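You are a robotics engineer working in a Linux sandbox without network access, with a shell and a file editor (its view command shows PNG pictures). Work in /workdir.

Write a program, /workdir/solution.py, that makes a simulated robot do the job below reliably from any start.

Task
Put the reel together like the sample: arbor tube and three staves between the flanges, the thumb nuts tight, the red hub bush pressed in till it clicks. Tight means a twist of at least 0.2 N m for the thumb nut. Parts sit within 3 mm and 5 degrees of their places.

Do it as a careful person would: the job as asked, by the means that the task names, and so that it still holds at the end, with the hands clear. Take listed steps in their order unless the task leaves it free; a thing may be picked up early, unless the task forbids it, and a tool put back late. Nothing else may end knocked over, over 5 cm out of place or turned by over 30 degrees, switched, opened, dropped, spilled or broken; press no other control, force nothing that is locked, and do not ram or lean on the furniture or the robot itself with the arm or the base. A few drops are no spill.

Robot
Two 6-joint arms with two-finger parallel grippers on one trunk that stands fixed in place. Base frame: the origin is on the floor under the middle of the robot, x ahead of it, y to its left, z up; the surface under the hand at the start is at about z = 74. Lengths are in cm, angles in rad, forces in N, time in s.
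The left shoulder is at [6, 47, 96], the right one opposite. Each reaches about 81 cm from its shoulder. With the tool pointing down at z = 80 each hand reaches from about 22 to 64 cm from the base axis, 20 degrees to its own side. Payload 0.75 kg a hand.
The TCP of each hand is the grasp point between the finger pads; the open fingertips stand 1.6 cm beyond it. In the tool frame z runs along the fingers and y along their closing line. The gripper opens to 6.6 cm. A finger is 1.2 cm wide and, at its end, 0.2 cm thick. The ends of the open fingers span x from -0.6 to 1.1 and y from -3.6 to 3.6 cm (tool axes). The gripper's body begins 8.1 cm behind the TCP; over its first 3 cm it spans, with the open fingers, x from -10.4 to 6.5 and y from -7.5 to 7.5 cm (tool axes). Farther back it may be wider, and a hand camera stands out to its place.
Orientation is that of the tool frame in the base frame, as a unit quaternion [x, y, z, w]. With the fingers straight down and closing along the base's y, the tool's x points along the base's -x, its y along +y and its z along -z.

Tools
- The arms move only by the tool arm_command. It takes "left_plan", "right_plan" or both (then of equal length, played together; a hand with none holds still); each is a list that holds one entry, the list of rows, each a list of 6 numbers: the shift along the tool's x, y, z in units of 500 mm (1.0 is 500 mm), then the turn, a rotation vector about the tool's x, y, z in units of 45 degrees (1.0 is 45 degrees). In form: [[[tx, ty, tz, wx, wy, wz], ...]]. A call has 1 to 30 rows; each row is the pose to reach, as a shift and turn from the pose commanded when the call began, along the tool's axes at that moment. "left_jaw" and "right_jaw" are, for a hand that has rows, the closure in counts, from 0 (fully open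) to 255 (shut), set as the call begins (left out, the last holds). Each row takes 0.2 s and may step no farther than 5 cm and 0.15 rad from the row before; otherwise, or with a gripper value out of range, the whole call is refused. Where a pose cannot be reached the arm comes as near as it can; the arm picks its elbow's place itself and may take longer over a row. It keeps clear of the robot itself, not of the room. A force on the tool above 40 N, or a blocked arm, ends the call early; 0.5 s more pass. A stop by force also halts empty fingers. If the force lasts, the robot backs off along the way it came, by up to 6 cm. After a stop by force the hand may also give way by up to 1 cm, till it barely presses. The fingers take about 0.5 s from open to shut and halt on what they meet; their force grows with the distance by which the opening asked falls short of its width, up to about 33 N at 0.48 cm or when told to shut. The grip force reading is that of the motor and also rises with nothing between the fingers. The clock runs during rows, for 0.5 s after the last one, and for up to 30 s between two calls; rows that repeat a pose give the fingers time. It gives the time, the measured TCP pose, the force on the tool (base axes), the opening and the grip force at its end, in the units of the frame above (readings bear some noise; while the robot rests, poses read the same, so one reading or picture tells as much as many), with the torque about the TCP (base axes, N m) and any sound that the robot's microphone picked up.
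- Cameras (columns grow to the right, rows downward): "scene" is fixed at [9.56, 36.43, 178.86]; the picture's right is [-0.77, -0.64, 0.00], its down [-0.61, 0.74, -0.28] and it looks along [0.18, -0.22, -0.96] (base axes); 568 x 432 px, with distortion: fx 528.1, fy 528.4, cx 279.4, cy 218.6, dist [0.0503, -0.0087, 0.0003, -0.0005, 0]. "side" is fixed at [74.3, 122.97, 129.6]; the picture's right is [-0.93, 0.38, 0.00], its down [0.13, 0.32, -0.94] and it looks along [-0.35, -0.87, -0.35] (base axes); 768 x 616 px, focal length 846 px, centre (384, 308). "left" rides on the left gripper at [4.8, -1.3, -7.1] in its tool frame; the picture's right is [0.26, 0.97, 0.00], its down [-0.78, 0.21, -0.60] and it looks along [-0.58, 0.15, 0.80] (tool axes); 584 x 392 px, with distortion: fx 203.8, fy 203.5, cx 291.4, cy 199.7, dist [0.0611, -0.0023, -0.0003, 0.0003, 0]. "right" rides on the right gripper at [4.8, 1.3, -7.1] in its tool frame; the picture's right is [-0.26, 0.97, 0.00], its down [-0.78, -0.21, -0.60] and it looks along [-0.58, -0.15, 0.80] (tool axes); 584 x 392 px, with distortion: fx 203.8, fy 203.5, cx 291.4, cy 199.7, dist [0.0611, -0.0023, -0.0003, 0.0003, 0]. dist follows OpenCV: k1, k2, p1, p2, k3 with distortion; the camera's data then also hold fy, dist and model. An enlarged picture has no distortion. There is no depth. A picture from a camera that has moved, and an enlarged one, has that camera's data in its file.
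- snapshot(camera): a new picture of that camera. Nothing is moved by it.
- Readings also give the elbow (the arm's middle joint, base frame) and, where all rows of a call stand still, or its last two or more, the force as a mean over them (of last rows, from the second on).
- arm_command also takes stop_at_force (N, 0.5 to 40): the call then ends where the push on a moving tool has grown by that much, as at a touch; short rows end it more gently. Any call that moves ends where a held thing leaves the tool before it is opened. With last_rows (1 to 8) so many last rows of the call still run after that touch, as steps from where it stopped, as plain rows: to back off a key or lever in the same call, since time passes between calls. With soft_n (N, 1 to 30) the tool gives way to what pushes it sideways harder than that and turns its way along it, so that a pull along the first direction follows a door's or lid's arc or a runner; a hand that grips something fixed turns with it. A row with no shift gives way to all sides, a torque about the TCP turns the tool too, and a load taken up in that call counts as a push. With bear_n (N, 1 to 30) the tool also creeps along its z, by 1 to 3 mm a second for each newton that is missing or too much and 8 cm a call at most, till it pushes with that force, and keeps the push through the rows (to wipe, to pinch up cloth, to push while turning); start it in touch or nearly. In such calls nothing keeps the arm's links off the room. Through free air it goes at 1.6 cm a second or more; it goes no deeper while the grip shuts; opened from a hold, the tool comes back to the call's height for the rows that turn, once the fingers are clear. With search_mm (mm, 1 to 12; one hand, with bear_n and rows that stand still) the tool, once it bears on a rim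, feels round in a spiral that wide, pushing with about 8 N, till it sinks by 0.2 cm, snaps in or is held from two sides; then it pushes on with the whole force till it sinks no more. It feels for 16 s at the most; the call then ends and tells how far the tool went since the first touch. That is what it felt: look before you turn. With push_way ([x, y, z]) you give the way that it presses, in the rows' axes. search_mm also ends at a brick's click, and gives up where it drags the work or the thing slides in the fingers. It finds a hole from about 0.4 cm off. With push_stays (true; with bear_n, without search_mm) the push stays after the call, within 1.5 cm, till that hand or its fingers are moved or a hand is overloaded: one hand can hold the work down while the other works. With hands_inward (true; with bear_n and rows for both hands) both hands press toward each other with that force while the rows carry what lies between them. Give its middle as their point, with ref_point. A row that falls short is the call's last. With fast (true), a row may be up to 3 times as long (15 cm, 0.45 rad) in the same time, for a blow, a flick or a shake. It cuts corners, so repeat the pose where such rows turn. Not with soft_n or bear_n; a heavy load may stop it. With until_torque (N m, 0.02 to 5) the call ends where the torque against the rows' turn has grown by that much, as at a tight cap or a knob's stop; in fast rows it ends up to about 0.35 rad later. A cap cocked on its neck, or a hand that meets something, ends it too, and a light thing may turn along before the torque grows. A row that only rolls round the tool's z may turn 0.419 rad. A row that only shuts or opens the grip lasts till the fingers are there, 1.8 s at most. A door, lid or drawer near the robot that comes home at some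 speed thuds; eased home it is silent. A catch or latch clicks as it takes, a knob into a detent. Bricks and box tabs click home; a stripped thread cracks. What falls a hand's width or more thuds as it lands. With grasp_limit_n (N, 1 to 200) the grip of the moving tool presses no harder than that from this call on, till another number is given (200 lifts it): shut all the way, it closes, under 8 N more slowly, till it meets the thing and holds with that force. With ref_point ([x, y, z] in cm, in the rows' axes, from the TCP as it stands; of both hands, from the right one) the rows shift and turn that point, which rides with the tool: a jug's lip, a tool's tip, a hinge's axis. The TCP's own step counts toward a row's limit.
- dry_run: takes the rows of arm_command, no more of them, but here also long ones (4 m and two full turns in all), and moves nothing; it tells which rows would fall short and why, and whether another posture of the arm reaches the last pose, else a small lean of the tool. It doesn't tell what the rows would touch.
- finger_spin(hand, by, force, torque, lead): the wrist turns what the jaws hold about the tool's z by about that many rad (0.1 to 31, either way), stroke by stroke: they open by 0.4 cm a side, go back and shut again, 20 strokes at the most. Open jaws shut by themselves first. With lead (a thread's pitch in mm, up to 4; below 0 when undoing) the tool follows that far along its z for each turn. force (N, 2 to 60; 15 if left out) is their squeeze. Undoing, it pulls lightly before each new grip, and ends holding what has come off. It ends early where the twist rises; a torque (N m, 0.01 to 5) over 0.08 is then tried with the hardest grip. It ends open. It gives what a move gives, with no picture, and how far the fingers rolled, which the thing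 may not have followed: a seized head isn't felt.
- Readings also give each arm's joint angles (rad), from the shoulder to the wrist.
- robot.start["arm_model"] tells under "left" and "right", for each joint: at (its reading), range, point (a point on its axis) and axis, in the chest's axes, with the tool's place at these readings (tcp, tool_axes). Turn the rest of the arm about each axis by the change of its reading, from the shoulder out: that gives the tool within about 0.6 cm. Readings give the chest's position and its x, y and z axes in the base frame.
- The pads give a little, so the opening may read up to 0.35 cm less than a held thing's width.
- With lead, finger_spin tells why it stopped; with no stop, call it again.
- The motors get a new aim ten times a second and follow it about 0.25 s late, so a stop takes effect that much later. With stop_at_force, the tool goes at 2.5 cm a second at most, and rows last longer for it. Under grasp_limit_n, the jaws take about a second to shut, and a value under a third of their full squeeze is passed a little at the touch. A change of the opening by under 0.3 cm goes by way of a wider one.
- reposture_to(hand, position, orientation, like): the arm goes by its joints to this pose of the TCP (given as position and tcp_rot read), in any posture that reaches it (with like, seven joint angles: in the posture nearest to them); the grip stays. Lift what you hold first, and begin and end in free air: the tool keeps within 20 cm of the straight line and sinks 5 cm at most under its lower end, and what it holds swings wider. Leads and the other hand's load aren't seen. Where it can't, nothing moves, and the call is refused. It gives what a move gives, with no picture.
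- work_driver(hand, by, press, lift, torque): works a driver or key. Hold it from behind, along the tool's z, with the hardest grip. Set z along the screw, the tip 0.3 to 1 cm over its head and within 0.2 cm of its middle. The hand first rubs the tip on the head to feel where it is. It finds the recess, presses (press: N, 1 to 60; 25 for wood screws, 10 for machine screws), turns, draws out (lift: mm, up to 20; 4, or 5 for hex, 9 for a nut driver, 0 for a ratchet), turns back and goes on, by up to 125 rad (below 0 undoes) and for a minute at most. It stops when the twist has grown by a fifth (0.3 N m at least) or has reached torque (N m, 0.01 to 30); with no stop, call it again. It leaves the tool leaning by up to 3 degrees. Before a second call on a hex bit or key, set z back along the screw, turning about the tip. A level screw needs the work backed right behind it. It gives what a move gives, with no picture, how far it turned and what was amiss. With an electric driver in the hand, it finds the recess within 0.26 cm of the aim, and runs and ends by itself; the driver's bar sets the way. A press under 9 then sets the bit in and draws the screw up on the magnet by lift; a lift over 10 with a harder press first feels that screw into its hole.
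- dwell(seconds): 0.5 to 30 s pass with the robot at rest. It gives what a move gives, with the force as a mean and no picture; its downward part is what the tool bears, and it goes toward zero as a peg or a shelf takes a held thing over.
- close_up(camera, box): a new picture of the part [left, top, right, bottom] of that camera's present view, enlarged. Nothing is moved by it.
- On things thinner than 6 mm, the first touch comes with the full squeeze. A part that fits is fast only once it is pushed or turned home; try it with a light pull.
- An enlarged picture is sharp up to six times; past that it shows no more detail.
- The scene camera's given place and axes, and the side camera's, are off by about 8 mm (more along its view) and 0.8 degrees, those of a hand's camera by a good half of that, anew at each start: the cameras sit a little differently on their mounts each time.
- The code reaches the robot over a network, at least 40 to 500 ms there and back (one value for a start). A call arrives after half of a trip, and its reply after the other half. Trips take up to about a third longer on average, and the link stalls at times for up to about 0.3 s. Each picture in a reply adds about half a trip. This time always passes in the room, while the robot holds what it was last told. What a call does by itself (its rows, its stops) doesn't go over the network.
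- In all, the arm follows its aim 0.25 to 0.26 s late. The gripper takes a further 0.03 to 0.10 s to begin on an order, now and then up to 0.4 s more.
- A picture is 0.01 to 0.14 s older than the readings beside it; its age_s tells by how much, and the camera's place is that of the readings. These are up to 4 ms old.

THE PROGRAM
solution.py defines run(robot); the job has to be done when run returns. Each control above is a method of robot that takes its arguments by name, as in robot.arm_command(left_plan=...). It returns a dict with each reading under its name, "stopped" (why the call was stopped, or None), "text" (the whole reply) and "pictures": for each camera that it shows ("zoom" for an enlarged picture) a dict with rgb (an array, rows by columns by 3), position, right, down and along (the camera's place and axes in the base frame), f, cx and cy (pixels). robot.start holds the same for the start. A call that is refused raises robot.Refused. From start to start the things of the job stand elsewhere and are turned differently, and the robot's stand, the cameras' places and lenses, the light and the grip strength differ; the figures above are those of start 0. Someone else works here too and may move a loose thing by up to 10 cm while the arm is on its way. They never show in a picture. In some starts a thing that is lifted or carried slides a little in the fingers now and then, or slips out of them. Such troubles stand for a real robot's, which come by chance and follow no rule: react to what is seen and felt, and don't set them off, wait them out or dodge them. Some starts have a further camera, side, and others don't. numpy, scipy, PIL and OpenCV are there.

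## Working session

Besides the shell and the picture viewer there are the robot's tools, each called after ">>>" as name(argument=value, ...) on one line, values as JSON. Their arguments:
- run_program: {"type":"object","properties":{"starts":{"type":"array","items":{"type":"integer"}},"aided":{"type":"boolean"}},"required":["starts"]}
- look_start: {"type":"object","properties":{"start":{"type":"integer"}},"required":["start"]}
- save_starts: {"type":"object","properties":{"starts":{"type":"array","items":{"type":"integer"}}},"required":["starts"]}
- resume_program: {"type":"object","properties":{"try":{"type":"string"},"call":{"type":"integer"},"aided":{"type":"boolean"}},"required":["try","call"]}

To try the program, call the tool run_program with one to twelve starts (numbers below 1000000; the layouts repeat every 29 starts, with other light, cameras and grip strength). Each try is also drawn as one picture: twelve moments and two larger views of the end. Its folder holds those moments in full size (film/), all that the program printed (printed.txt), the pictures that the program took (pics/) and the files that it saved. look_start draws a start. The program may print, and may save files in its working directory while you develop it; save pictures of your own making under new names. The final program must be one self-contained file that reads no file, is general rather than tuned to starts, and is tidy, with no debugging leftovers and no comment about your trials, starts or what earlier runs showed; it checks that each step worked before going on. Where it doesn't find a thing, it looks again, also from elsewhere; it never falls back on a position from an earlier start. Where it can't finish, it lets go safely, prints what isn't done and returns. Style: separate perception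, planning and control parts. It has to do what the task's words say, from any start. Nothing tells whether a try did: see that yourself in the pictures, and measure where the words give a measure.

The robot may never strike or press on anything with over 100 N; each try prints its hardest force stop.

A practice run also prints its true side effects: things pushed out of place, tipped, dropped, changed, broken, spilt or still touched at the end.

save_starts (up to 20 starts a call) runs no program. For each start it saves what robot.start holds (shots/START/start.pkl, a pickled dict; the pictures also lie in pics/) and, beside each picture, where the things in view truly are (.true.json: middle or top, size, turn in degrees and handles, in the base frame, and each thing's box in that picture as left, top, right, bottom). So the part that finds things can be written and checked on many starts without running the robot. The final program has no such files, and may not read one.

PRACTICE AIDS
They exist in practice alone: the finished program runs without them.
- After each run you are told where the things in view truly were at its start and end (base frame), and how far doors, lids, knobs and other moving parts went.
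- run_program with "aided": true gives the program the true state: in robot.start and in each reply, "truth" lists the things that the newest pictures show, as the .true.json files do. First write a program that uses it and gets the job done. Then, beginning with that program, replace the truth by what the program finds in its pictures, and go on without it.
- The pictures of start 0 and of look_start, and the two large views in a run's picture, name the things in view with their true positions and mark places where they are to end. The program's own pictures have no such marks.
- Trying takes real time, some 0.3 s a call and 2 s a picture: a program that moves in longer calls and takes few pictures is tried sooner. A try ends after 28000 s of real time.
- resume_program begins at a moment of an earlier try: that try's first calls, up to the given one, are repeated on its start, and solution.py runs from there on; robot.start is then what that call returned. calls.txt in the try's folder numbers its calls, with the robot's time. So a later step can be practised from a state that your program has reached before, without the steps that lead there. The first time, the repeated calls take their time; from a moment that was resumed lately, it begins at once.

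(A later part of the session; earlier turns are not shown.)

```bash
cd /workdir && cat src/e_finding.py src/f_sight.py
```

```text
from d_hand import *
# ======================================================================
# Perception: finding parts
# ======================================================================


class Part:
    """A part and what is known of it: it lies loose, is in a hand (grip) or is on the reel (seat)."""

    def __init__(self, shape, place):
        self.shape, self.pose = shape, place
        self.grip = self.seat = None

    @property
    def centre(self):
        return apply(self.pose, self.shape.middle)

    @property
    def loose(self):
        return self.grip is None and self.seat is None


class Colours:
    """Masks of the pixels that may show the table and each material."""

    def __init__(self, picture):
        red, green, blue = np.moveaxis(picture.tones, 2, 0)
        greenness, warmth = green - (red + blue) / 2, red - blue
        greenish = (greenness > 0.04) & (green > red + 0.03) & (np.abs(warmth) < 0.15)
        if greenish.sum() < 100:
            greenish = ~picture.covered
        warmth = warmth - np.clip(np.median(warmth[greenish]), -0.1, 0.1)
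        light = green - np.median(green[greenish])
        self.table = (greenness > 0.55 * np.median(greenness[greenish])) & (np.abs(warmth) < 0.1) & (light > -0.6)
        ruddy = (red - green > 0.2) & (red - green > 2.2 * (green - blue))
        warm = (warmth > 0.14) & ~ruddy
        masks = {"red": ruddy, "wood": warm & (light > -0.3), "black": (light < -0.28) & ~warm & ~ruddy,
                 "card": warm & (red - green > 0.06), "brass": warm | ((light > 0.2) & ~self.table & ~ruddy)}
        self.masks = {name: mask & ~picture.covered for name, mask in masks.items()}


def opened(mask, size):
    size = max(int(size), 1) | 1
    return cv2.morphologyEx(mask.astype(np.uint8), cv2.MORPH_OPEN,
                            cv2.getStructuringElement(cv2.MORPH_ELLIPSE, (size, size))) > 0


def filled_hull(mask):
    """The convex hull of a mask's large patches."""
    _, labels, stats, _ = cv2.connectedComponentsWithStats(opened(mask, 7).astype(np.uint8))
    result = np.zeros(mask.shape, np.uint8)
    if len(stats) > 1:
        large = 1 + np.flatnonzero(stats[1:, -1] > 0.2 * stats[1:, -1].max())
        cv2.fillConvexPoly(result, cv2.convexHull(cv2.findNonZero(np.isin(labels, large).astype(np.uint8))), 1)
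    return result > 0


def share_in(mask, picture, pixels):
    column, row = np.rint(pixels[picture.shows(pixels, 0)]).astype(int).T
    return mask[row, column].sum() / (len(row) + 1)


def likeness(sighting, colours):
    """How well edges and colour bear out a fitted shape, from 0 to 1."""
    if len(sighting.miss) < 12:
        return 0.0
    pixels, across = sighting.outline(sighting.in_camera())
    rim = (sighting.edges[:, 10] > 0) & (sighting.edges[:, 12] == MATERIALS.index(sighting.shape.material))
    coloured = share_in(colours.masks[sighting.shape.material], sighting.picture, (pixels - 2.5 * across)[rim])
    return support([sighting]) * min(1.0, coloured / 0.6)


def bystanders(picture, parts):
    """Sightings that only serve to hide what lies behind them."""
    return [Sighting(picture, [Unknown(picture.pose)], part.shape, [Unknown(part.pose)], used=False) for part in parts]


def resting_sighting(picture, shape, place, rise=0.3):
    """A sighting of a part that may slide and turn on the table."""
    foot = pose(apply(place, shape.middle))
    turns = shape.period or abs(place[2, 2]) < 0.99
    slide_link = Unknown(foot, (2, 2, rise), (0.004, 0.004, 0.3 if turns else 0))
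    return Sighting(picture, [Unknown(picture.pose)], shape, [slide_link, Unknown(inv(foot) @ place)])


def standing_poses(shape):
    return [upright(0, 0, TABLE, yaw) for yaw in np.arange(0, shape.period or 0.1, math.radians(8))]


def best_match(picture, shape, spot, stances, others):
    """Likeness and pose of the best fit of a shape near a spot, over its ways to rest."""
    radius = picture.pixels_per_cm(spot) * np.clip(0.6 * shape.radius, 2.0, 4.0)
    around = bystanders(picture, [part for part in others if norm(part.centre - spot) < part.shape.radius + 14])
    trials = []
    for stance in stances:
        middle = apply(stance, shape.middle)
        place = shifted(stance, picture.point_at(picture.pixels_of(spot), middle[2]) - middle)
        sighting = resting_sighting(picture, shape, place, 0.008 * norm(picture.pose[:3, 3] - spot))
        if traced([sighting]):
            trials.append((*best_shifts([sighting], radius, 1)[0], sighting))
    best, colours = (0.0, None), Colours(picture)
    for _, shift, sighting in sorted(trials, key=lambda trial: -trial[0])[:3]:
        slide([sighting], free_links([sighting]), shift)
        fit([sighting] + around, (9, 5, 3))
        best = max(best, (likeness(sighting, colours), settled(sighting)), key=lambda match: match[0])
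    return best


def settled(sighting):
    """The fitted pose of a resting part, moved along the line of sight onto its proper height."""
    link, picture = sighting.place[0], sighting.picture
    middle = picture.point_at(picture.pixels_of(link.value[:3, 3]), link.guess[2, 3])
    return upright(*middle, yaw_of(link.value)) @ sighting.place[1].value


def erase(mask, picture, part):
    corners = cv2.convexHull(np.clip(picture.pixels_of(apply(part.pose, part.shape.hull)), -5000, 5000).astype(np.int32))
    cv2.fillConvexPoly(mask, corners, 0)
    cv2.polylines(mask, [corners], True, 0, 5)


def discs(colours, scale):
    """A mask for each large wooden disc in a picture."""
    wood = opened(~opened(~opened(colours.masks["wood"], 1.5 * scale), 7 * scale), 7 * scale)
    count, labels = cv2.connectedComponents(wood.astype(np.uint8))
    return [cv2.dilate((labels == label).astype(np.uint8), np.ones((5, 5))) > 0 for label in range(1, count)
            if colours.table[labels == label].mean() < 0.2]


def find(camera, overview, shape, count, known, stances=None):
    """Up to so many parts of a shape, other than the known ones, that a camera shows on the table."""
    colours = Colours(overview)
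    scale = overview.f / (overview.pose[2, 3] - TABLE)
    mask = colours.masks[shape.material] & filled_hull(colours.table)
    for disc in discs(colours, scale):
        is_sample = (colours.masks["red"] & disc).sum() > 6 * scale ** 2
        if is_sample or shape.material in ("card", "brass"):
            mask &= ~disc
    mask = mask.astype(np.float32)
    for part in known:
        erase(mask, overview, part)
    found = []
    for _ in range(count + 5):
        density = cv2.GaussianBlur(mask, (0, 0), 0.45 * shape.radius * scale)
        if len(found) == count or density.max() < 0.04:
            break
        pixel = np.unravel_index(density.argmax(), density.shape)[::-1]
        cv2.circle(mask, tuple(map(int, pixel)), int(max(0.8 * shape.radius, 2) * scale), 0, -1)
        spot = overview.point_at(pixel, TABLE + (1 if shape.material == "wood" else shape.height / 2))
        picture = camera.shoot(spot, max(shape.radius + 5, 9))
        score, place = best_match(picture, shape, spot, stances or standing_poses(shape), known + found)
        if score > 0.52 and overview.shows(overview.pixels_of(place[None, :3, 3]))[0]:
            found.append(Part(shape, place))
            erase(mask, overview, found[-1])
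        say('find', shape.name, spot.round(), round(score, 2))
    return found
from e_finding import *
# ======================================================================
# Perception: the cameras and the state of the bench
# ======================================================================

KIT = ((UPPER, 1), (BUSH, 1), (TUBE, 1), (STAVE, 3), (NUT, 3))


class Camera:
    def __init__(self, robot, name):
        self.robot, self.name = robot, name
        lens = robot.start["pictures"][name]
        self.first = Picture(lens)
        self.bulge = lens.get("dist", [0])[0]
        self.offset = np.zeros(3)

    def place(self):
        return shifted(self.first.given, self.offset)

    def shoot(self, spot=None, radius=0.0):
        """A picture of the whole view, or an enlarged one of a ball around a spot."""
        lens = self.first
        low, high = np.zeros(2), lens.size.astype(float)
        if spot is not None:
            point = apply(inv(self.place()), spot)
            flat = point[:2] / max(point[2], 1.0)
            half = np.minimum(lens.f * radius / max(point[2], 1.0) * lens.size / lens.size[1], lens.size / 2)
            middle = np.clip(lens.centre + lens.f * flat * (1 + self.bulge * flat @ flat), half, lens.size - half)
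            low, high = np.ceil(middle - half), np.floor(middle + half)
        return self.developed(Picture(self.robot.close_up(camera=self.name, box=[*low, *high])["pictures"]["zoom"]))

    def developed(self, picture):
        picture.pose = self.place()
        return picture


class HandCamera(Camera):
    """A hand's camera.  It also calibrates its own mount and the joint offsets of its arm."""

    def __init__(self, robot, arm):
        super().__init__(robot, arm.side)
        self.arm = arm
        self.given_mount = self.mount = inv(arm.read) @ self.first.given
        self.fixes = []

    def place(self):
        return self.arm.tool @ self.mount

    def developed(self, picture):
        self.arm.refine(picture.given @ inv(self.given_mount))
        covered = np.zeros(picture.covered.shape, np.uint8)
        for points in both_fingers(FINGER_WEDGE, self.arm.opening) + both_fingers(FINGER_ROOT, self.arm.opening):
            corners = cv2.convexHull(np.rint(picture.project(apply(inv(self.mount), points))).astype(np.int32))
            cv2.fillConvexPoly(covered, corners, 1)
            cv2.polylines(covered, [corners], True, 1, 4 + int(picture.f / 100))
        picture.covered = covered > 0
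        return super().developed(picture)

    def finger_sighting(self, mount):
        picture = self.shoot()
        picture.covered[:] = False
        return Sighting(picture, [mount], Fingers(self.arm.opening), [])

    def calibrate_mount(self):
        """Finds where the camera sits from the outline of the fingers, at two openings."""
        mount = Unknown(self.given_mount, 0.8, 0.006)
        sightings = []
        for opening in (3.0, FULL_OPENING):
            self.arm.set_opening(opening)
            sightings.append(self.finger_sighting(mount))
        seek(sightings[1:], mount, 40, reaches=(22, 14, 8, 4))
        fit(sightings, (8, 4, 3))
        if support(sightings) < 0.5:
            raise Trouble(f"the {self.name} camera does not make out its fingers")
        self.mount = mount.value

    def take_fix(self, flange):
        """Notes the tool's true pose relative to the bare lower flange; tells whether that worked."""
        picture = self.shoot()
        place = Unknown(picture.pose, 1.5, 0.06)
        sighting = Sighting(picture, [place], LOWER, [Unknown(flange)])
        if seek([sighting], place, 60, reaches=(14, 8, 5, 3)) < 0.65 or place.doubt()[3:].max() > 0.01:
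            return False
        self.fixes.append((self.arm.joints, inv(flange) @ place.value @ inv(self.mount)))
        return True

    def calibrate_arm(self, flange, doubt):
        """Fits the arm's offsets to the fixes; returns the flange's pose that goes with them."""
        linkage = self.arm.linkage

        def residuals(values):
            linkage.offsets, linkage.base = values[:6], values[6:9]
            moved = flange @ upright(values[9], values[10], 0, values[11])
            misses = [gap(moved @ tool, linkage.forward(joints)) / np.repeat([0.05, 0.002], 3) for joints, tool in self.fixes]
            joints = self.fixes[0][0]
            drift = gap(linkage.forward(joints), self.arm.nominal.forward(joints))[:3] / 0.5
            return np.r_[np.concatenate(misses), drift, values / np.r_[[0.04] * 6, [0.35] * 3, doubt, doubt, doubt / 50]]

        values = least_squares(residuals, np.zeros(12), loss="soft_l1", f_scale=2.0, x_scale="jac").x
        self.res = residuals(values)
        return flange @ upright(values[9], values[10], 0, values[11])


class Bench:
    """What is known of the parts and the table."""

    def __init__(self, scene):
        self.scene = scene
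        self.reel, self.parts, self.table = None, [], None

    def all_parts(self, but=None):
        return [part for part in [self.reel] + self.parts if part is not but and part.grip is None]

    def of_shape(self, shape):
        return [part for part in self.parts if part.shape is shape]

    def seated(self, shape=None):
        return [part for part in self.parts if part.seat is not None and shape in (None, part.shape)]

    def move_reel(self, place):
        self.reel.pose = upright(place[0, 3], place[1, 3], TABLE, yaw_of(place))
        for part in self.seated():
            part.pose = self.reel.pose @ part.seat

    def from_edge(self, point):
        return cv2.pointPolygonTest(self.table, (float(point[0]), float(point[1])), True)

    def survey(self):
        """Finds the table, the lower flange and the loose parts with the scene camera."""
        overview = self.scene.shoot()
        rim = cv2.convexHull(cv2.findNonZero(filled_hull(Colours(overview).table).astype(np.uint8)))[:, 0]
        self.table = np.array([overview.point_at(pixel, TABLE)[:2] for pixel in rim], np.float32)
        if not self.seated():
            found = find(self.scene, overview, LOWER, 1, [])
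            if not found:
                raise Trouble("the lower flange is not to be seen")
            self.reel = found[0]
        self.parts = [part for part in self.parts if not part.loose]
        self.complete(self.scene, overview)

    def complete(self, camera, overview):
        for shape, count in KIT:
            if len(self.of_shape(shape)) < count:
                self.parts += find(camera, overview, shape, count - len(self.of_shape(shape)), self.all_parts())

    def refresh(self, picture, part, doubt=2.0):
        """Corrects the pose of a loose part from a picture; tells whether it was there."""
        sighting = resting_sighting(picture, part.shape, part.pose)
        near = [other for other in self.all_parts(part) if norm(other.centre - part.centre) < 25]
        seek([sighting] + bystanders(picture, near), sighting.place[0], doubt * picture.pixels_per_cm(part.centre),
             fan(UP, doubt / 10 if part.shape.period else 0, 0.05))
        score = likeness(sighting, Colours(picture))
        show(picture, [sighting], f"refresh {part.shape.name} {score:.2f} {sighting.place[0].change().round(2)}")
        if score < 0.45:
            return False
        link = sighting.place[0].value
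        part.pose = upright(*link[:3, 3], yaw_of(link)) @ sighting.place[1].value
        return True

    def reel_sightings(self, picture, link):
        camera = [Unknown(picture.pose)]
        return [Sighting(picture, camera, LOWER, [link])] + [
            Sighting(picture, camera, part.shape, [link, Unknown(part.seat, (0.05, 0.05, 0.02), (0.003, 0.003, 0.01))])
            for part in self.seated()]

    def view_reel(self, camera, held=None, doubt=2.0):
        """Measures the reel, and how a part sits in the hand; returns the reel's pose as this arm sees it."""
        picture = camera.shoot()
        link = Unknown(self.reel.pose, (doubt, doubt, 0.25), (0.005, 0.005, doubt / 10))
        reel = self.reel_sightings(picture, link)
        carried = [self.view_grip(picture, camera.arm.tool, held)] if held else []
        for sighting in carried:
            sighting.used = False
        score = seek(reel + carried, link, doubt * picture.pixels_per_cm(self.reel.centre), starts=2)
        show(picture, reel + carried, f"reel {score:.2f} {link.change().round(3)} sd {link.doubt().round(3)}")
        if score < 0.5:
            raise Trouble("the reel is not where it was")
        self.move_reel(link.value)
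        return link.value

    def view_grip(self, picture, tool, part):
        """Corrects how a part sits in the hand."""
        link = Unknown(tool @ pose(PINCH), (0.15, 0.05, 0.15), (0.015, 0.03, 0.03 if part.shape.period else 0))
        sighting = Sighting(picture, [Unknown(picture.pose)], part.shape, [link, Unknown(pose(-PINCH) @ part.grip)])
        fit([sighting], (10, 6, 4, 3))
        show(picture, [sighting], f"grip {support([sighting]):.2f} {link.change().round(3)} sd {link.doubt().round(3)}")
        part.grip = inv(tool) @ chained(sighting.place)
        return sighting
```

```bash
cd /workdir && cat src/g_planning.py src/h_arm.py
```

```text
from f_sight import *
# ======================================================================
# Planning
# ======================================================================

STACK_TOP = 2 * PLATE + STAVE.height
SEATS = {TUBE: [upright(0, 0, RECESS_FLOOR)],
         STAVE: [upright(rod[0], rod[1], PLATE, bearing(rod)) for rod in RODS],
         UPPER: [upright(0, 0, STACK_TOP - PLATE)],
         NUT: [upright(rod[0], rod[1], STACK_TOP) for rod in RODS],
         BUSH: [upright(0, 0, 8.0)]}
# Height of a part over its seat where it first meets the reel.
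ENTRY = {TUBE: PLATE - RECESS_FLOOR, STAVE: ROD_TOP - PLATE, UPPER: ROD_TOP - STACK_TOP + PLATE,
         NUT: ROD_TOP - STACK_TOP, BUSH: 1.4}

Hold = namedtuple("Hold", "tool width cost")


def holds(shape, anywhere=False):
    """Ways to hold a standing part, with the tool's pose in the part's frame."""
    def leaning(point, azimuths, width, leans, cost=0.0, held_at=PINCH):
        return [Hold(tool_pose(np.array(point, float), azimuth, math.radians(lean), held_at), width,
                     cost + abs(lean) / 10 * (2 if lean < 0 else 1)) for azimuth in azimuths for lean in leans]

    leans = (0, 8, 16, 24, 32, 40, 48) if anywhere else (0, 8, 16, 24, 32)
    if shape is STAVE:
        result = leaning((0.175, 0, 4.4), (-math.pi / 2, math.pi / 2), 2.05, (-10,) + leans)
        for angle in (-0.85, -0.55, 0.55, 0.85) if anywhere else ():
            point = 6 * heading(angle) + (-ROD_CIRCLE, 0, 4.0)
            result += leaning(point, (angle - math.pi / 2, angle + math.pi / 2), 0.4, leans, 5.0)
        return result
    if shape is LOWER:
        return leaning(RODS[0] + UP * 7.9, np.arange(24) * math.pi / 12, 0.58, leans + (56,))
    if shape is UPPER:
        return leaning(UP * 1.65, np.arange(8) * math.pi / 12, 4.5, leans)
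    if shape is NUT:
        return leaning(UP * 1.0, [0], 2.55, [0], held_at=PINCH * UP) + leaning(UP * 1.6, [0], 2.55, leans[1:] * anywhere)
    return leaning(UP * {TUBE: 5.6, BUSH: 1.75}[shape], [0], 2 * shape.radius, leans)


def like_poses(shape, place):
    """The poses in which a part looks the same."""
    return [place @ upright(0, 0, 0, yaw) for yaw in np.arange(0, 6.28, shape.period or math.pi / 12)]


def clearance(tool, opening, parts):
    points = apply(tool, hand_points(opening))
    return min([part.shape.distance(apply(inv(part.pose), points)).min()
                for part in parts if norm(part.centre - tool[:3, 3]) < 32] + [5.0])


def stance_cost(linkage, tool, lift, opening, obstacles):
    """How awkward it is to come down on a tool pose from a height; infinite where it cannot be done."""
    slack = min(linkage.slack(tool), linkage.slack(raised(tool, lift)))
    if slack < 0 or apply(tool, HAND_BODY)[:, 2].min() < TABLE + 1.5:
        return math.inf
    room = clearance(tool, opening, obstacles)
    if room < 0.45 or not linkage.reaches(tool):
        return math.inf
    twist = wrap(azimuth_of(tool) - bearing(linkage.to_wrist(tool)))
    return 0.5 * twist ** 2 + 4 * max(2 - room, 0) + 0.3 * max(3 - slack, 0)


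def best_stance(linkage, shape, places, tool_in_part, lift, opening, obstacles):
    """Cost and part pose of the easiest way to stand over any of the places with a given hold."""
    options = [(stance_cost(linkage, like @ tool_in_part, lift, opening, obstacles), like)
               for place in places for like in like_poses(shape, place)]
    return min(options, key=lambda option: option[0])


def open_for(hold):
    return min(hold.width + 2.2, FULL_OPENING)


def plan_transfer(linkage, part, places, lift, obstacles, anywhere=False):
    """The best hold for taking a part to one of the places, or None."""
    best, best_cost = None, math.inf
    loose = [other for other in obstacles if other.loose and other.shape is not LOWER]
    for hold in sorted(holds(part.shape, anywhere), key=lambda hold: hold.cost):
        if hold.cost >= best_cost:
            break
        cost, like = best_stance(linkage, part.shape, [part.pose], hold.tool, 4.0, open_for(hold), obstacles)
        if hold.cost + cost < best_cost:
            cost += hold.cost + best_stance(linkage, part.shape, places, hold.tool, lift + 0.5, hold.width + 1, loose)[0]
            if cost < best_cost:
                best, best_cost = hold._replace(tool=inv(part.pose) @ like @ hold.tool), cost
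    return best


def work_margin(right, left, reel):
    """How much reach both arms have to spare for their work on the reel at a pose."""
    tools = [tool_pose(apply(reel, rod) + UP * (ROD_TOP + 6.5), 0, held_at=PINCH * UP) for rod in RODS]
    middle = reel[:3, 3] + UP * (ROD_TOP + 3)
    leaning = tool_pose(middle, bearing(middle - left.shoulder), math.radians(30))
    return min([right.slack(tool) - 0.4 for tool in tools] + [left.slack(leaning)])


def distance_to_way(part, start, end):
    """How far a part stands from the straight way between two points on the table."""
    points, way = (apply(part.pose, part.shape.hull) - start)[:, :2], (end - start)[:2]
    shares = np.clip(points @ way / max(way @ way, 1e-6), 0, 1)
    return np.linalg.norm(points - np.outer(shares, way), axis=1).min()


def plan_work_spot(bench, right, left):
    """Where to draw the reel so that both arms can work on it, and the parts that are in the way."""
    options, start = [], bench.reel.pose[:3, 3]
    loose = [part for part in bench.parts if part.loose]
    for x, y in itertools.product(np.arange(26, 60, 1.0), np.arange(-22, 8, 1.0)):
        place = upright(x, y, TABLE, yaw_of(bench.reel.pose))
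        spot, inside = place[:3, 3], bench.from_edge((x, y))
        if inside > 8.5 and work_margin(right, left, place) > 1.3:
            blockers = [part for part in loose if distance_to_way(part, start, spot) < LOWER.radius + 0.8
                        or distance_to_way(part, spot, spot) < LOWER.radius + (3.5 if part.shape is NUT else 2.0)]
            cost = (0.2 * norm(spot - start) + 8 * len(blockers) + max(11 - inside, 0)
                    + max(3 - work_margin(right, left, place), 0))
            options.append((cost, place, blockers))
    if not options:
        raise Trouble("there is no place where both arms reach the reel")
    return min(options, key=lambda option: option[0])[1:]


def plan_drag(linkage, bench, shift):
    """Cost and hold on a rod for drawing the reel by a shift."""
    options = []
    loose = [part for part in bench.parts if part.loose]
    for hold, like in itertools.product(holds(LOWER, True), like_poses(LOWER, np.eye(4))):
        tool = bench.reel.pose @ like @ hold.tool
        cost = stance_cost(linkage, tool, 4.0, open_for(hold), loose)
        if cost < math.inf:
            leading = unit(apply(bench.reel.pose @ like, RODS[0]) - bench.reel.pose[:3, 3]) @ unit(shift)
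            cost += hold.cost - 6 * leading + stance_cost(linkage, shifted(tool, shift), 4.0, open_for(hold), loose)
        options.append((cost, hold._replace(tool=like @ hold.tool)))
    return min(options, key=lambda option: option[0])


def free_place(bench, linkage, part, reel_goal):
    """A clear place within easy reach to set a part down on."""
    others = np.concatenate([apply(other.pose, other.shape.hull)[:, :2] for other in bench.all_parts(part)])
    way = np.linspace(bench.reel.pose[:2, 3], reel_goal[:2, 3], 12)
    options = []
    for distance, angle in itertools.product(np.arange(30, 53, 2.0), np.arange(-1.6, 1.6, 0.05)):
        spot = linkage.shoulder + distance * heading(angle)
        room = min(np.linalg.norm(others - spot[:2], axis=1).min(), bench.from_edge(spot),
                   np.linalg.norm(way - spot[:2], axis=1).min() - LOWER.radius - 1.5) - part.shape.radius
        options.append((0.03 * norm((spot - part.centre)[:2]) - min(room, 5.0),
                        upright(spot[0], spot[1], TABLE, angle + math.pi / 2)))
    return min(options, key=lambda option: option[0])[1]
from d_hand import *
# ======================================================================
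# Control: one arm
# ======================================================================

TRAVEL_HEIGHT = TABLE + 21


class Arm:
    """Moves one arm in spite of sag and friction.

    A joint only moves once its command leads it by half the width of its friction band, so the
    commands run that much ahead and return to the middle of the band when a move is over.
    """

    BAND = np.array([6.0, 14.0, 7.0, 3.0, 4.0, 5.0]) / 1000
    SAG = np.array([0, 2.8, 3.3, 0, 0, 0]) / 1000
    GIVE = np.array([0, 5.0, 6.0, 12.0, 20.0, 0]) / 1000

    def __init__(self, robot, side):
        start = robot.start
        self.robot, self.side = robot, side
        chest = pose(start["chest position"], squared_up(np.array(start["chest axes"]).T))
        self.nominal, self.linkage = (Linkage(start["arm_model"][side], chest) for _ in range(2))
        self.load = 0.0
        self.trim = np.zeros((2, 6))
        self.take(start)
        self.command = self.nominal.forward(self.joints - self.lag(self.joints))

    def reading(self, name):
        return self.reply[f"{self.side}_{name}"]

    @property
    def tool(self):
        return self.linkage.forward(self.joints)

    @property
    def opening(self):
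        return self.reading("grip_width")

    def take(self, reply):
        self.reply = reply
        self.joints = np.array(self.reading("joint angles"))[JOINTS]
        self.refine(pose(self.reading("position"), Rotation.from_quat(self.reading("tcp_rot")).as_matrix()))

    def refine(self, read):
        """Corrects the coarse joint readings so that they account for a read pose."""
        now, jacobian = self.nominal.jacobian(self.joints)
        scale = np.array([1, 1, 1, 20, 20, 20.0]) / 0.012
        weighted = jacobian * scale[:, None]
        self.read = read
        self.joints = self.joints + np.linalg.solve(weighted.T @ weighted + np.eye(6) / 0.003 ** 2,
                                                    weighted.T @ (gap(read, now) * scale))

    def lag(self, joints, sense=0.0):
        """Reading less command for joints that move in the given sense (-1 to 1)."""
        own, carried = self.nominal.burden(joints)
        return (own * self.SAG + carried * self.load * self.GIVE - sense * self.BAND
                + (1 - sense) / 2 * self.trim[0] + (1 + sense) / 2 * self.trim[1])

    def send(self, commands, opening=None, **options):
        """Plays tool poses as rows; tells whether they all ran."""
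        if opening is not None:
            options[f"{self.side}_jaw"] = int(np.clip(round(255 * (1 - opening / FULL_OPENING)), 0, 255))
        for first in range(0, len(commands), 30):
            batch = commands[first:first + 30]
            steps = [inv(self.command) @ command for command in batch]
            rows = [np.r_[step[:3, 3] / 50, rotvec(step) * 4 / math.pi].tolist() for step in steps]
            self.take(self.robot.arm_command(**{f"{self.side}_plan": [rows]}, **options))
            self.command = batch[-1]
            if self.reply["stopped"]:
                self.command = self.read
                return False
        return True

    def follow(self, path, free=True, **options):
        """Moves through joint readings, one a row.  A move that ends in free air trims the bands' edges."""
        previous, sense, commands = self.joints, np.zeros(6), []
        for joints in path:
            sense = np.clip(sense + (joints - previous) / 0.001, -1, 1)
            commands.append(joints - self.lag(joints, sense))
            previous = joints
        commands += [commands[-1], previous - self.lag(previous)]
        poses = [self.command]
        for command in map(self.nominal.forward, commands):
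            step = gap(command, poses[-1])
            count = int(max(norm(step[:3]) / 4.8, norm(step[3:]) / 0.145)) + 1
            poses += [between(poses[-1], command, (k + 1) / count) for k in range(count)]
        start = self.joints
        done = self.send(poses[1:], **options)
        note("follow", side=self.side, start=start, goal=previous, sense=sense, got=self.joints, trim=self.trim.copy(), free=free, n=len(path), load=self.load)
        if done and free:
            self.trim += 0.25 * np.array([sense == -1, sense == 1]) * np.clip(self.joints - previous, -0.01, 0.01)
        return done

    def straight(self, seed, goal, step):
        """Joint readings along a straight line, eased at both ends."""
        start, path = self.linkage.forward(seed), [seed]
        for share in eased(gap(goal, start), step):
            path.append(self.linkage.inverse(self.linkage.drawn_in(between(start, goal, share)), path[-1]))
        return path[1:]

    def glide(self, goal, step=2.0, **options):
        return self.follow(self.straight(self.joints, goal, step), **options)

    def miss(self, goal, point):
        """How far a point that rides with the tool is from where it would be at the goal."""
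        return apply(goal, point) - apply(self.tool, point)

    def home_in(self, goal, tolerance, point=PINCH, tries=6):
        """Repeats small corrections till a point on the tool is within a level distance of its goal."""
        for _ in range(tries):
            miss = self.miss(goal, point)
            if norm(miss[:2]) < tolerance and abs(miss[2]) < max(0.15, tolerance) and norm(gap(goal, self.tool)[3:]) < 0.014:
                break
            self.glide(goal, 1.0)

    def travel(self, goal, height=TRAVEL_HEIGHT, **options):
        """Goes up, swings across and comes down on a pose."""
        def over(tool):
            return self.linkage.drawn_in(raised(tool, max(height - tool[2, 3], 0)))

        path = self.straight(self.joints, over(self.tool), 2.5)
        first, last = path[-1], self.linkage.inverse(over(goal))
        low = min(over(self.tool)[2, 3], over(goal)[2, 3])
        stages = [self.linkage.forward(first + (last - first) * share) for share in np.linspace(0, 1, 9)]
        extent = sum(np.abs(gap(after, before)) for before, after in zip(stages, stages[1:]))
        for share in eased(extent, 2.8):
            joints = first + (last - first) * share
            tool = self.linkage.forward(joints)
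            path.append(self.linkage.inverse(self.linkage.drawn_in(raised(tool, max(low - tool[2, 3], 0))), joints))
        if not self.follow(path + self.straight(path[-1], goal, 2.0), **options):
            raise Trouble(f"the {self.side} arm was stopped: {self.reply['stopped']}")

    def set_opening(self, opening, **options):
        self.send([self.command] * 3, opening, **options)

    def park(self):
        """Folds the arm in over the robot's own stand, out of the scene camera's way."""
        inward = -math.copysign(1.7, self.linkage.shoulder[1])
        goal = tool_pose(self.linkage.shoulder + 25 * heading(inward) + 2 * UP, inward)
        if norm(gap(goal, self.tool)) > 2:
            self.travel(goal)


def eased(extent, step):
    """Shares of a move, one for each row, that start and end gently."""
    count = int(max(norm(extent[:3]) / step, norm(extent[3:]) / 0.09)) + 1
    shares = np.arange(1, count + 1) / count
    return shares ** 2 * (3 - 2 * shares)
```

```bash
cd /workdir && cat src/i_job.py dev/devkit.py dev/m1.py dev/off.py dev/t2.py build.py
```

```text
from g_planning import *
from h_arm import *
# ======================================================================
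# Control: the job
# ======================================================================

WEIGHT = {TUBE: 0.2, STAVE: 0.4, UPPER: 2.0, NUT: 0.5, BUSH: 0.2}


class Job:
    def __init__(self, robot):
        self.robot = robot
        self.right, self.left = self.arms = [Arm(robot, side) for side in ("right", "left")]
        self.cameras = {arm: HandCamera(robot, arm) for arm in self.arms}
        self.bench = Bench(Camera(robot, "scene"))

    def use(self, arm):
        for other in self.arms:
            if other is not arm:
                other.park()

    def prepare(self):
        self.use(None)
        self.bench.survey()
        seen = self.bench.reel.pose
        self.calibrate(self.left, 2.0)
        self.calibrate(self.right, 0.3)
        shift = self.bench.reel.pose[:3, 3] - seen[:3, 3]
        self.bench.scene.offset += shift
        self.bench.table += shift[:2].astype(np.float32)
        for part in self.bench.parts:
            part.pose = shifted(part.pose, shift)

    def calibrate(self, arm, doubt):
        self.use(arm)
        camera, flange = self.cameras[arm], self.bench.reel.pose
        toward = bearing(flange[:3, 3] - arm.linkage.shoulder)
        distance = norm((flange[:3, 3] - arm.linkage.shoulder)[:2])
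        views = ((12, 0, 22, 0), (8, 0.25, 18, 0), (4, 0.1, 22, -0.7), (4, -0.1, 16, 0.7), (8, -0.25, 20, 0), (30, -0.1, 16, 0), (24, 0.1, 30, 0))
        for number, (short, aside, height, twist) in enumerate(views):
            radius = min(distance, 62) - short
            point = (arm.linkage.shoulder + radius * heading(toward + aside)) * [1, 1, 0] + UP * (TABLE + height)
            sight = flange[:3, 3] - point
            azimuth = toward + np.clip(wrap(bearing(sight) - toward) + twist, -1.5, 1.5)
            lean = np.clip(math.atan2(sight @ heading(azimuth) + 5, height + 8) - 0.4, 0, 0.7)
            arm.travel(arm.linkage.drawn_in(tool_pose(point, azimuth, lean)), TABLE + 16)
            if number == 0:
                camera.calibrate_mount()
            if camera.take_fix(self.bench.reel.pose):
                self.bench.move_reel(camera.calibrate_arm(flange, doubt))
        say(arm.side, len(camera.fixes), "off", (arm.linkage.offsets * 1000).round(), "base", arm.linkage.base.round(2), "rms", camera.res[:-15].reshape(-1, 6).std(0).round(1), "mount", gap(camera.mount, camera.given_mount).round(3), self.bench.reel.centre.round(2))
        if len(camera.fixes) < 4:
            raise Trouble(f"the {arm.side} camera does not make out the lower flange")

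    def observe(self, arm, part, doubt=2.0):
        camera = self.cameras[arm]
        if part is self.bench.reel:
            self.bench.view_reel(camera, doubt=doubt)
        elif not self.bench.refresh(camera.shoot(), part, doubt):
            raise Trouble(f"the {part.shape.name} is not where it was")

    def grasp(self, arm, part, hold):
        self.use(arm)
        hover = part.shape.height - apply(hold.tool, PINCH)[2] + 2.0
        arm.travel(raised(part.pose @ hold.tool, hover), opening=open_for(hold))
        self.observe(arm, part)
        arm.home_in(raised(part.pose @ hold.tool, hover - 0.7), 0.3)
        arm.glide(part.pose @ hold.tool, 0.8)
        self.observe(arm, part, 0.7)
        arm.home_in(part.pose @ hold.tool, 0.08)
        say("grasp miss", arm.miss(part.pose @ hold.tool, PINCH).round(2))
        arm.set_opening(0)
        say("width", arm.opening, hold.width, arm.reading("grip_force"))
        if not -0.45 < arm.opening - hold.width < 0.25:
            raise Trouble(f"the fingers missed the {part.shape.name}")
        return hover

    def pick(self, arm, part, hold):
        hover = self.grasp(arm, part, hold)
        grip = inv(arm.tool) @ part.pose
        part.grip = shifted(grip, [0, -apply(grip @ hold.tool, PINCH)[1], 0])
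        arm.load = WEIGHT[part.shape]
        arm.glide(raised(arm.tool, 3), 1.0)

    def release(self, arm, part, gap_width, rise):
        part.pose, part.grip = arm.tool @ part.grip, None
        arm.load = 0.0
        arm.follow([arm.joints], free=False)
        arm.set_opening(arm.opening + gap_width)
        arm.glide(raised(arm.tool, rise), 0.8)

    def set_aside(self, part, reel_goal):
        arm = self.arm_for(part.shape)
        place = free_place(self.bench, arm.linkage, part, reel_goal)
        places = [place, place @ upright(0, 0, 0, math.pi)]
        hold = plan_transfer(arm.linkage, part, places, 3.0, self.bench.all_parts(part), anywhere=True)
        if hold is None:
            raise Trouble(f"the {part.shape.name} cannot be reached")
        self.pick(arm, part, hold)
        _, place = best_stance(arm.linkage, part.shape, places, inv(part.grip), 3.0, hold.width + 2, self.bench.all_parts())
        arm.travel(raised(place @ inv(part.grip), 2.0))
        self.bench.view_grip(self.cameras[arm].shoot(), arm.tool, part)
        arm.glide(raised(place @ inv(part.grip), -0.2), 0.4, free=False)
        self.release(arm, part, 2.0, 4.0)
        part.pose = place
        self.observe(arm, part)

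    def arm_for(self, shape):
        return self.left if shape in (UPPER, BUSH) else self.right

    def bring_reel(self):
        bench, linkages = self.bench, (self.right.linkage, self.left.linkage)
        for _ in range(3):
            if work_margin(*linkages, bench.reel.pose) > 0:
                return
            goal, blockers = plan_work_spot(bench, *linkages)
            say("work spot", goal[:2, 3], [p.shape.name for p in blockers])
            for part in blockers:
                self.set_aside(part, goal)
            arm = self.right
            cost, hold = plan_drag(arm.linkage, bench, goal[:3, 3] - bench.reel.pose[:3, 3])
            if cost == math.inf:
                raise Trouble("the lower flange cannot be reached")
            self.grasp(arm, bench.reel, hold)
            grip = inv(arm.tool) @ bench.reel.pose
            arm.glide(goal @ inv(grip), 0.7, free=False)
            bench.move_reel(arm.tool @ grip)
            arm.set_opening(4.0)
            arm.glide(raised(arm.tool, 5), 1.0)
            bench.view_reel(self.cameras[arm], doubt=3.0)
        raise Trouble("the reel did not come within reach")

    def free_seats(self, shape):
        taken = [part.seat[:2, 3] for part in self.bench.seated(shape)]
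        return [seat for seat in SEATS[shape] if all(norm(seat[:2, 3] - other) > 2 for other in taken)]

    def fetch(self, shape):
        bench, arm = self.bench, self.arm_for(shape)
        for _ in range(3):
            places = [bench.reel.pose @ seat for seat in self.free_seats(shape)]
            parts = sorted((part for part in bench.of_shape(shape) if part.loose),
                           key=lambda part: norm(part.centre - arm.linkage.shoulder))
            if not parts:
                raise Trouble(f"no loose {shape.name} is to be seen")
            for part in parts:
                hold = plan_transfer(arm.linkage, part, places, ENTRY[shape] + 1.2, bench.all_parts(part))
                if hold:
                    self.pick(arm, part, hold)
                    return part
            self.set_aside(parts[0], bench.reel.pose)
        raise Trouble(f"there is no way to take the {shape.name} to the reel")

    def insert(self, part):
        bench, shape = self.bench, part.shape
        arm = self.arm_for(shape)
        camera = self.cameras[arm]
        loose = [other for other in bench.parts if other.loose]
        places = [bench.reel.pose @ seat for seat in self.free_seats(shape)]
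        _, place = best_stance(arm.linkage, shape, places, inv(part.grip), ENTRY[shape], arm.opening + 1, loose)
        seat = inv(bench.reel.pose) @ place
        arm.travel(raised(place @ inv(part.grip), ENTRY[shape] + 2.2))
        for attempt in range(6):
            reel = bench.view_reel(camera, part)
            home, tip = reel @ seat @ inv(part.grip), part.grip[:3, 3]
            arm.home_in(raised(home, ENTRY[shape] + 0.5), 0.05, tip)
            reel = bench.view_reel(camera, part, 0.5)
            home, tip = reel @ seat @ inv(part.grip), part.grip[:3, 3]
            arm.home_in(raised(home, ENTRY[shape] + 0.4), 0.05, tip)
            say("over", arm.miss(raised(home, ENTRY[shape]), tip).round(2))
            arm.glide(raised(home, ENTRY[shape] - 0.8), 0.2, free=False)
            miss = arm.miss(raised(home, ENTRY[shape]), tip)
            say("down", miss.round(2), arm.reading("wrist_force"))
            reel = bench.view_reel(camera, part, 0.5)
            now = inv(reel @ seat) @ arm.tool @ part.grip
            say("seen", (now[:3, 3] - UP * ENTRY[shape]).round(2), rotvec(now).round(3))
            if miss[2] > 0.25 or shape is NUT:
                break
            arm.glide(raised(arm.tool, 0.8), 0.3)
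        else:
            raise Trouble(f"the {shape.name} does not go in")
        if shape is NUT:
            return seat
        home = reel @ seat @ inv(part.grip)
        arm.glide(raised(home, -0.3), 0.4, free=False)
        say("home", arm.miss(home, tip).round(2), arm.reading("wrist_force"))
        self.release(arm, part, 0.9, 5.0)
        part.seat = seat
        bench.view_reel(camera)

    def fit_part(self, shape):
        self.bring_reel()
        self.insert(self.fetch(shape))
import pickle, base64, zlib, traceback
np.set_printoptions(precision=3,suppress=True,linewidth=200)
class _D: n=0; k=0; log=[]; notes=[]; last=None; truth=None
def say(*a):
    _D.log.append('[%d] '%_D.n+' '.join(str(x) for x in a))
def note(kind,**k): _D.notes.append((kind,_D.n,k))
def show(picture,sightings,text=''):
    sc=2
    im=cv2.resize(picture.rgb[...,::-1],None,fx=sc,fy=sc,interpolation=cv2.INTER_CUBIC)
    for s in sightings:
        if s.picture is picture and len(s.edges):
            px,_=s.outline(s.in_camera())
            ok=np.abs(s.miss)<1.3*s.tolerance() if len(s.miss)==len(px) else None
            for i,p in enumerate(px):
                if abs(p).max()<3000: cv2.circle(im,tuple((((p+0.5)*sc-0.5)*8).round().astype(int).tolist()),10,(255,255,0) if ok is None else (0,255,0) if ok[i] else (255,0,255),-1,cv2.LINE_AA,3)
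    _D.k+=1; cv2.putText(im,'%d %s'%(_D.k,text[:40]),(4,24),0,0.9,(0,0,255),2)
    cv2.imwrite('v%03d.jpg'%_D.k,im); say('v%d'%_D.k,text)
    note('pic',k=_D.k,png=cv2.imencode('.png',picture.rgb)[1],pose=picture.pose,f=picture.f,centre=picture.centre,covered=np.packbits(picture.covered),text=text,
         things=[(getattr(s.shape,'name','fingers'),chained(s.place),np.linalg.multi_dot([np.eye(4),np.eye(4)]+[l.guess for l in s.place]),s.used) for s in sightings])
class Spy:
    def __init__(s,r): s.r=r; s.start=r.start; s.Refused=r.Refused
    def __getstate__(s): return {}
    def __getattr__(s,name):
        if name.startswith('_') or name=='r': raise AttributeError(name)
        def call(**k):
            _D.n+=1; r=getattr(s.r,name)(**k); _D.last=r
            if r.get('truth'): _D.truth=r['truth']
            if r.get('stopped'): say('STOP',name,r['stopped'])
            ex={a:b for a,b in r.items() if not a.startswith(('left_','right_','chest','pictures','text','truth','time_s','stopped','left joints','right joints'))}
            if ex and name!='close_up': say('EXTRA',name,ex)
            return r
        return call
def truth(*names):
    for t in _D.truth or []:
        if not names or any(n in t['name'] for n in names): say('  TRUE',t['name'],t['centre'],t['yaw'],t.get('tilt'))
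_SH=dict(LOWER=LOWER,UPPER=UPPER,TUBE=TUBE,STAVE=STAVE,NUT=NUT,BUSH=BUSH)
def _names(): return {**_SH,**{k:v for k,v in globals().items() if isinstance(v,type) and v.__module__==Job.__module__}}
class _P(pickle.Pickler):
    def persistent_id(s,o):
        if isinstance(o,Spy): return 'robot'
        if isinstance(o,(Shape,type)):
            for k,v in _names().items():
                if v is o: return k
def checkpoint(job,name):
    for c in [job.bench.scene,*job.cameras.values()]: c.first.rgb=c.first.tones=c.first.covered=None
    a=job.right; a.send([a.command])
    with open('ck_%d.pkl'%_D.n,'wb') as f: _P(f).dump(job)
    say('CHECKPOINT',name)
def restore(robot):
    import io
    class U(pickle.Unpickler):
        def persistent_load(s,k): return robot if k=='robot' else _names()[k]
    _D.n=RESUME_AT
    return U(io.BytesIO(zlib.decompress(base64.b64decode(RESUME)))).load()
def run(robot):
    robot=Spy(robot)
    try: main(robot, restore(robot) if 'RESUME' in globals() else None)
    except Exception: say(traceback.format_exc())
    open('log.txt','w').write('\n'.join(_D.log)+'\n'); pickle.dump(_D.notes,open('notes.pkl','wb'))
    print(_D.log[-1][-300:])
def main(robot,job):
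    job=Job(robot); job.prepare(); checkpoint(job,'prepared')
    job.bring_reel(); truth('lower'); checkpoint(job,'brought')
    job.fit_part(TUBE); truth('lower','tube'); checkpoint(job,'tube')
    job.fit_part(STAVE); truth('lower','stave'); checkpoint(job,'stave')
from viz import *; from g_planning import *; import pickle,glob,builtins
builtins.say=lambda*a:print(*a); builtins.note=lambda*a,**k:None
SHOWN=[]
def _show(p,S,t=''): SHOWN.append((p,list(S),t))
builtins.show=_show
SHAPES={s.name:s for s in(LOWER,UPPER,TUBE,STAVE,NUT,BUSH)}
def rundir(d=None):
    return sorted(glob.glob('/workdir/runs/%s*'%(d or '')))[-1]
def notes(d=None): return pickle.load(open(rundir(d)+'/notes.pkl','rb'))
def picture(k):
    P=k['pose']; p=Picture(dict(rgb=cv2.imdecode(k['png'],1),f=k['f'],cx=k['centre'][0]+.5,cy=k['centre'][1]+.5,position=P[:3,3],right=P[:3,0],down=P[:3,1],along=P[:3,2]))
    p.covered=np.unpackbits(k['covered'])[:p.covered.size].reshape(p.covered.shape)>0; p.things=k['things']; p.text=k['text']; p.k=k['k']; return p
def pics(d=None): return {k['k']:k for kind,n,k in notes(d) if kind=='pic'}
def sights(p):
    S=[Sighting(p,[Unknown(p.pose)],SHAPES[n],[Unknown(T)]) for n,T,G,u in p.things]; fit(S,(3,)); return S
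def crop(p,S,c,r,size=600,gamma=.6,text=None):
    q=p.pixels_of(c); h=r*p.pixels_per_cm(c); s=size/(2*h)
    M=np.array([[s,0,size/2-s*q[0]],[0,s,size/2-s*q[1]]]); im=cv2.warpAffine((255*(p.rgb[...,::-1]/255.)**gamma).astype(np.uint8),M,(size,size),flags=cv2.INTER_CUBIC)
    for x in S:
        if x.picture is p and len(x.edges):
            px,_=x.outline(x.in_camera()); ok=np.abs(x.miss)<1.3*x.tolerance() if len(x.miss)==len(px) else np.zeros(len(px),bool)
            for a,o in zip(px*s+M[:,2],ok): cv2.circle(im,tuple((a*8).round().astype(int).tolist()),12,(0,255,0) if o else (255,0,255),-1,cv2.LINE_AA,3)
    if text: cv2.putText(im,text,(4,16),0,0.5,(0,255,255),1)
    return im
if __name__=='__main__':
    # off.py RUN radius k... : crops around the origin of the last thing
    P=pics(sys.argv[1].strip('-')); ims=[]
    for k in sys.argv[3:]:
        p=picture(P[int(k)]); ims.append(crop(p,sights(p),p.things[-1][1][:3,3],float(sys.argv[2]),text=k))
    mont(ims,min(len(ims),2 if len(ims)<5 else 3),'/workdir/view/a.png',1 if len(ims)<5 else .7)
from off import *; import time
P=pics('012'); ims=[]
for k in(15,17,19,21,23,25):
    p=picture(P[k]); n,T,G,u=p.things[0]
    if k==15: C=inv(p.pose)@G
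    piv=pose((.175,0,4.4)); link=Unknown(p.pose@C@piv,(.05,.3,.3),(.15,.02,.04)); s=Sighting(p,[Unknown(p.pose)],STAVE,[link,Unknown(inv(piv))])
    t=time.time(); sc=seek([s],link,20,fan((1,0,0),.3,.04)); print(k,round(sc,2),link.change(),link.doubt(),round(time.time()-t,2)); ims.append(crop(p,[s],T[:3,3],7,420))
for k in(3,7,9,16,20,24):
    p=picture(P[k]); link=Unknown(p.things[0][2],(2,2,.25),(.005,.005,.5)); cam=[Unknown(p.pose)]
    S=[Sighting(p,cam,LOWER,[link])]+[Sighting(p,cam,SHAPES[n],[Unknown(T)],False) for n,T,G,u in p.things[1:]]
    t=time.time(); seek(S,link,30,starts=2); sc=seek(S,link,2,fan(UP,1.05,.035),reaches=(6,3)); print(k,round(sc,2),np.degrees(yaw_of(link.value))%120-120,link.doubt(),round(time.time()-t,2))
mont(ims,3,'view/a.png')
import sys,re,glob,base64,zlib
def join(files):
    out=[]
    for f in files:
        if f.endswith('.pkl'):
            out.append('RESUME=%r\nRESUME_AT=%s'%(base64.b64encode(zlib.compress(open(f,'rb').read())),re.search(r'ck_(\d+)',f)[1])); continue
        s=open(f).read()
        s=re.sub(r'^from [a-z]_\w+ import \*\n','',s,flags=re.M)
        out.append(s.strip('\n'))
    return '\n\n\n'.join(out)+'\n'
s=join(sorted(glob.glob('/workdir/src/?_*.py'))+sys.argv[1:])
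if not sys.argv[1:]: s=re.sub(r'^ *(say|show|note|truth|checkpoint)\(.*\n','',s,flags=re.M)
compile(s,'solution.py','exec')
open('/workdir/solution.py','w').write(s)
```

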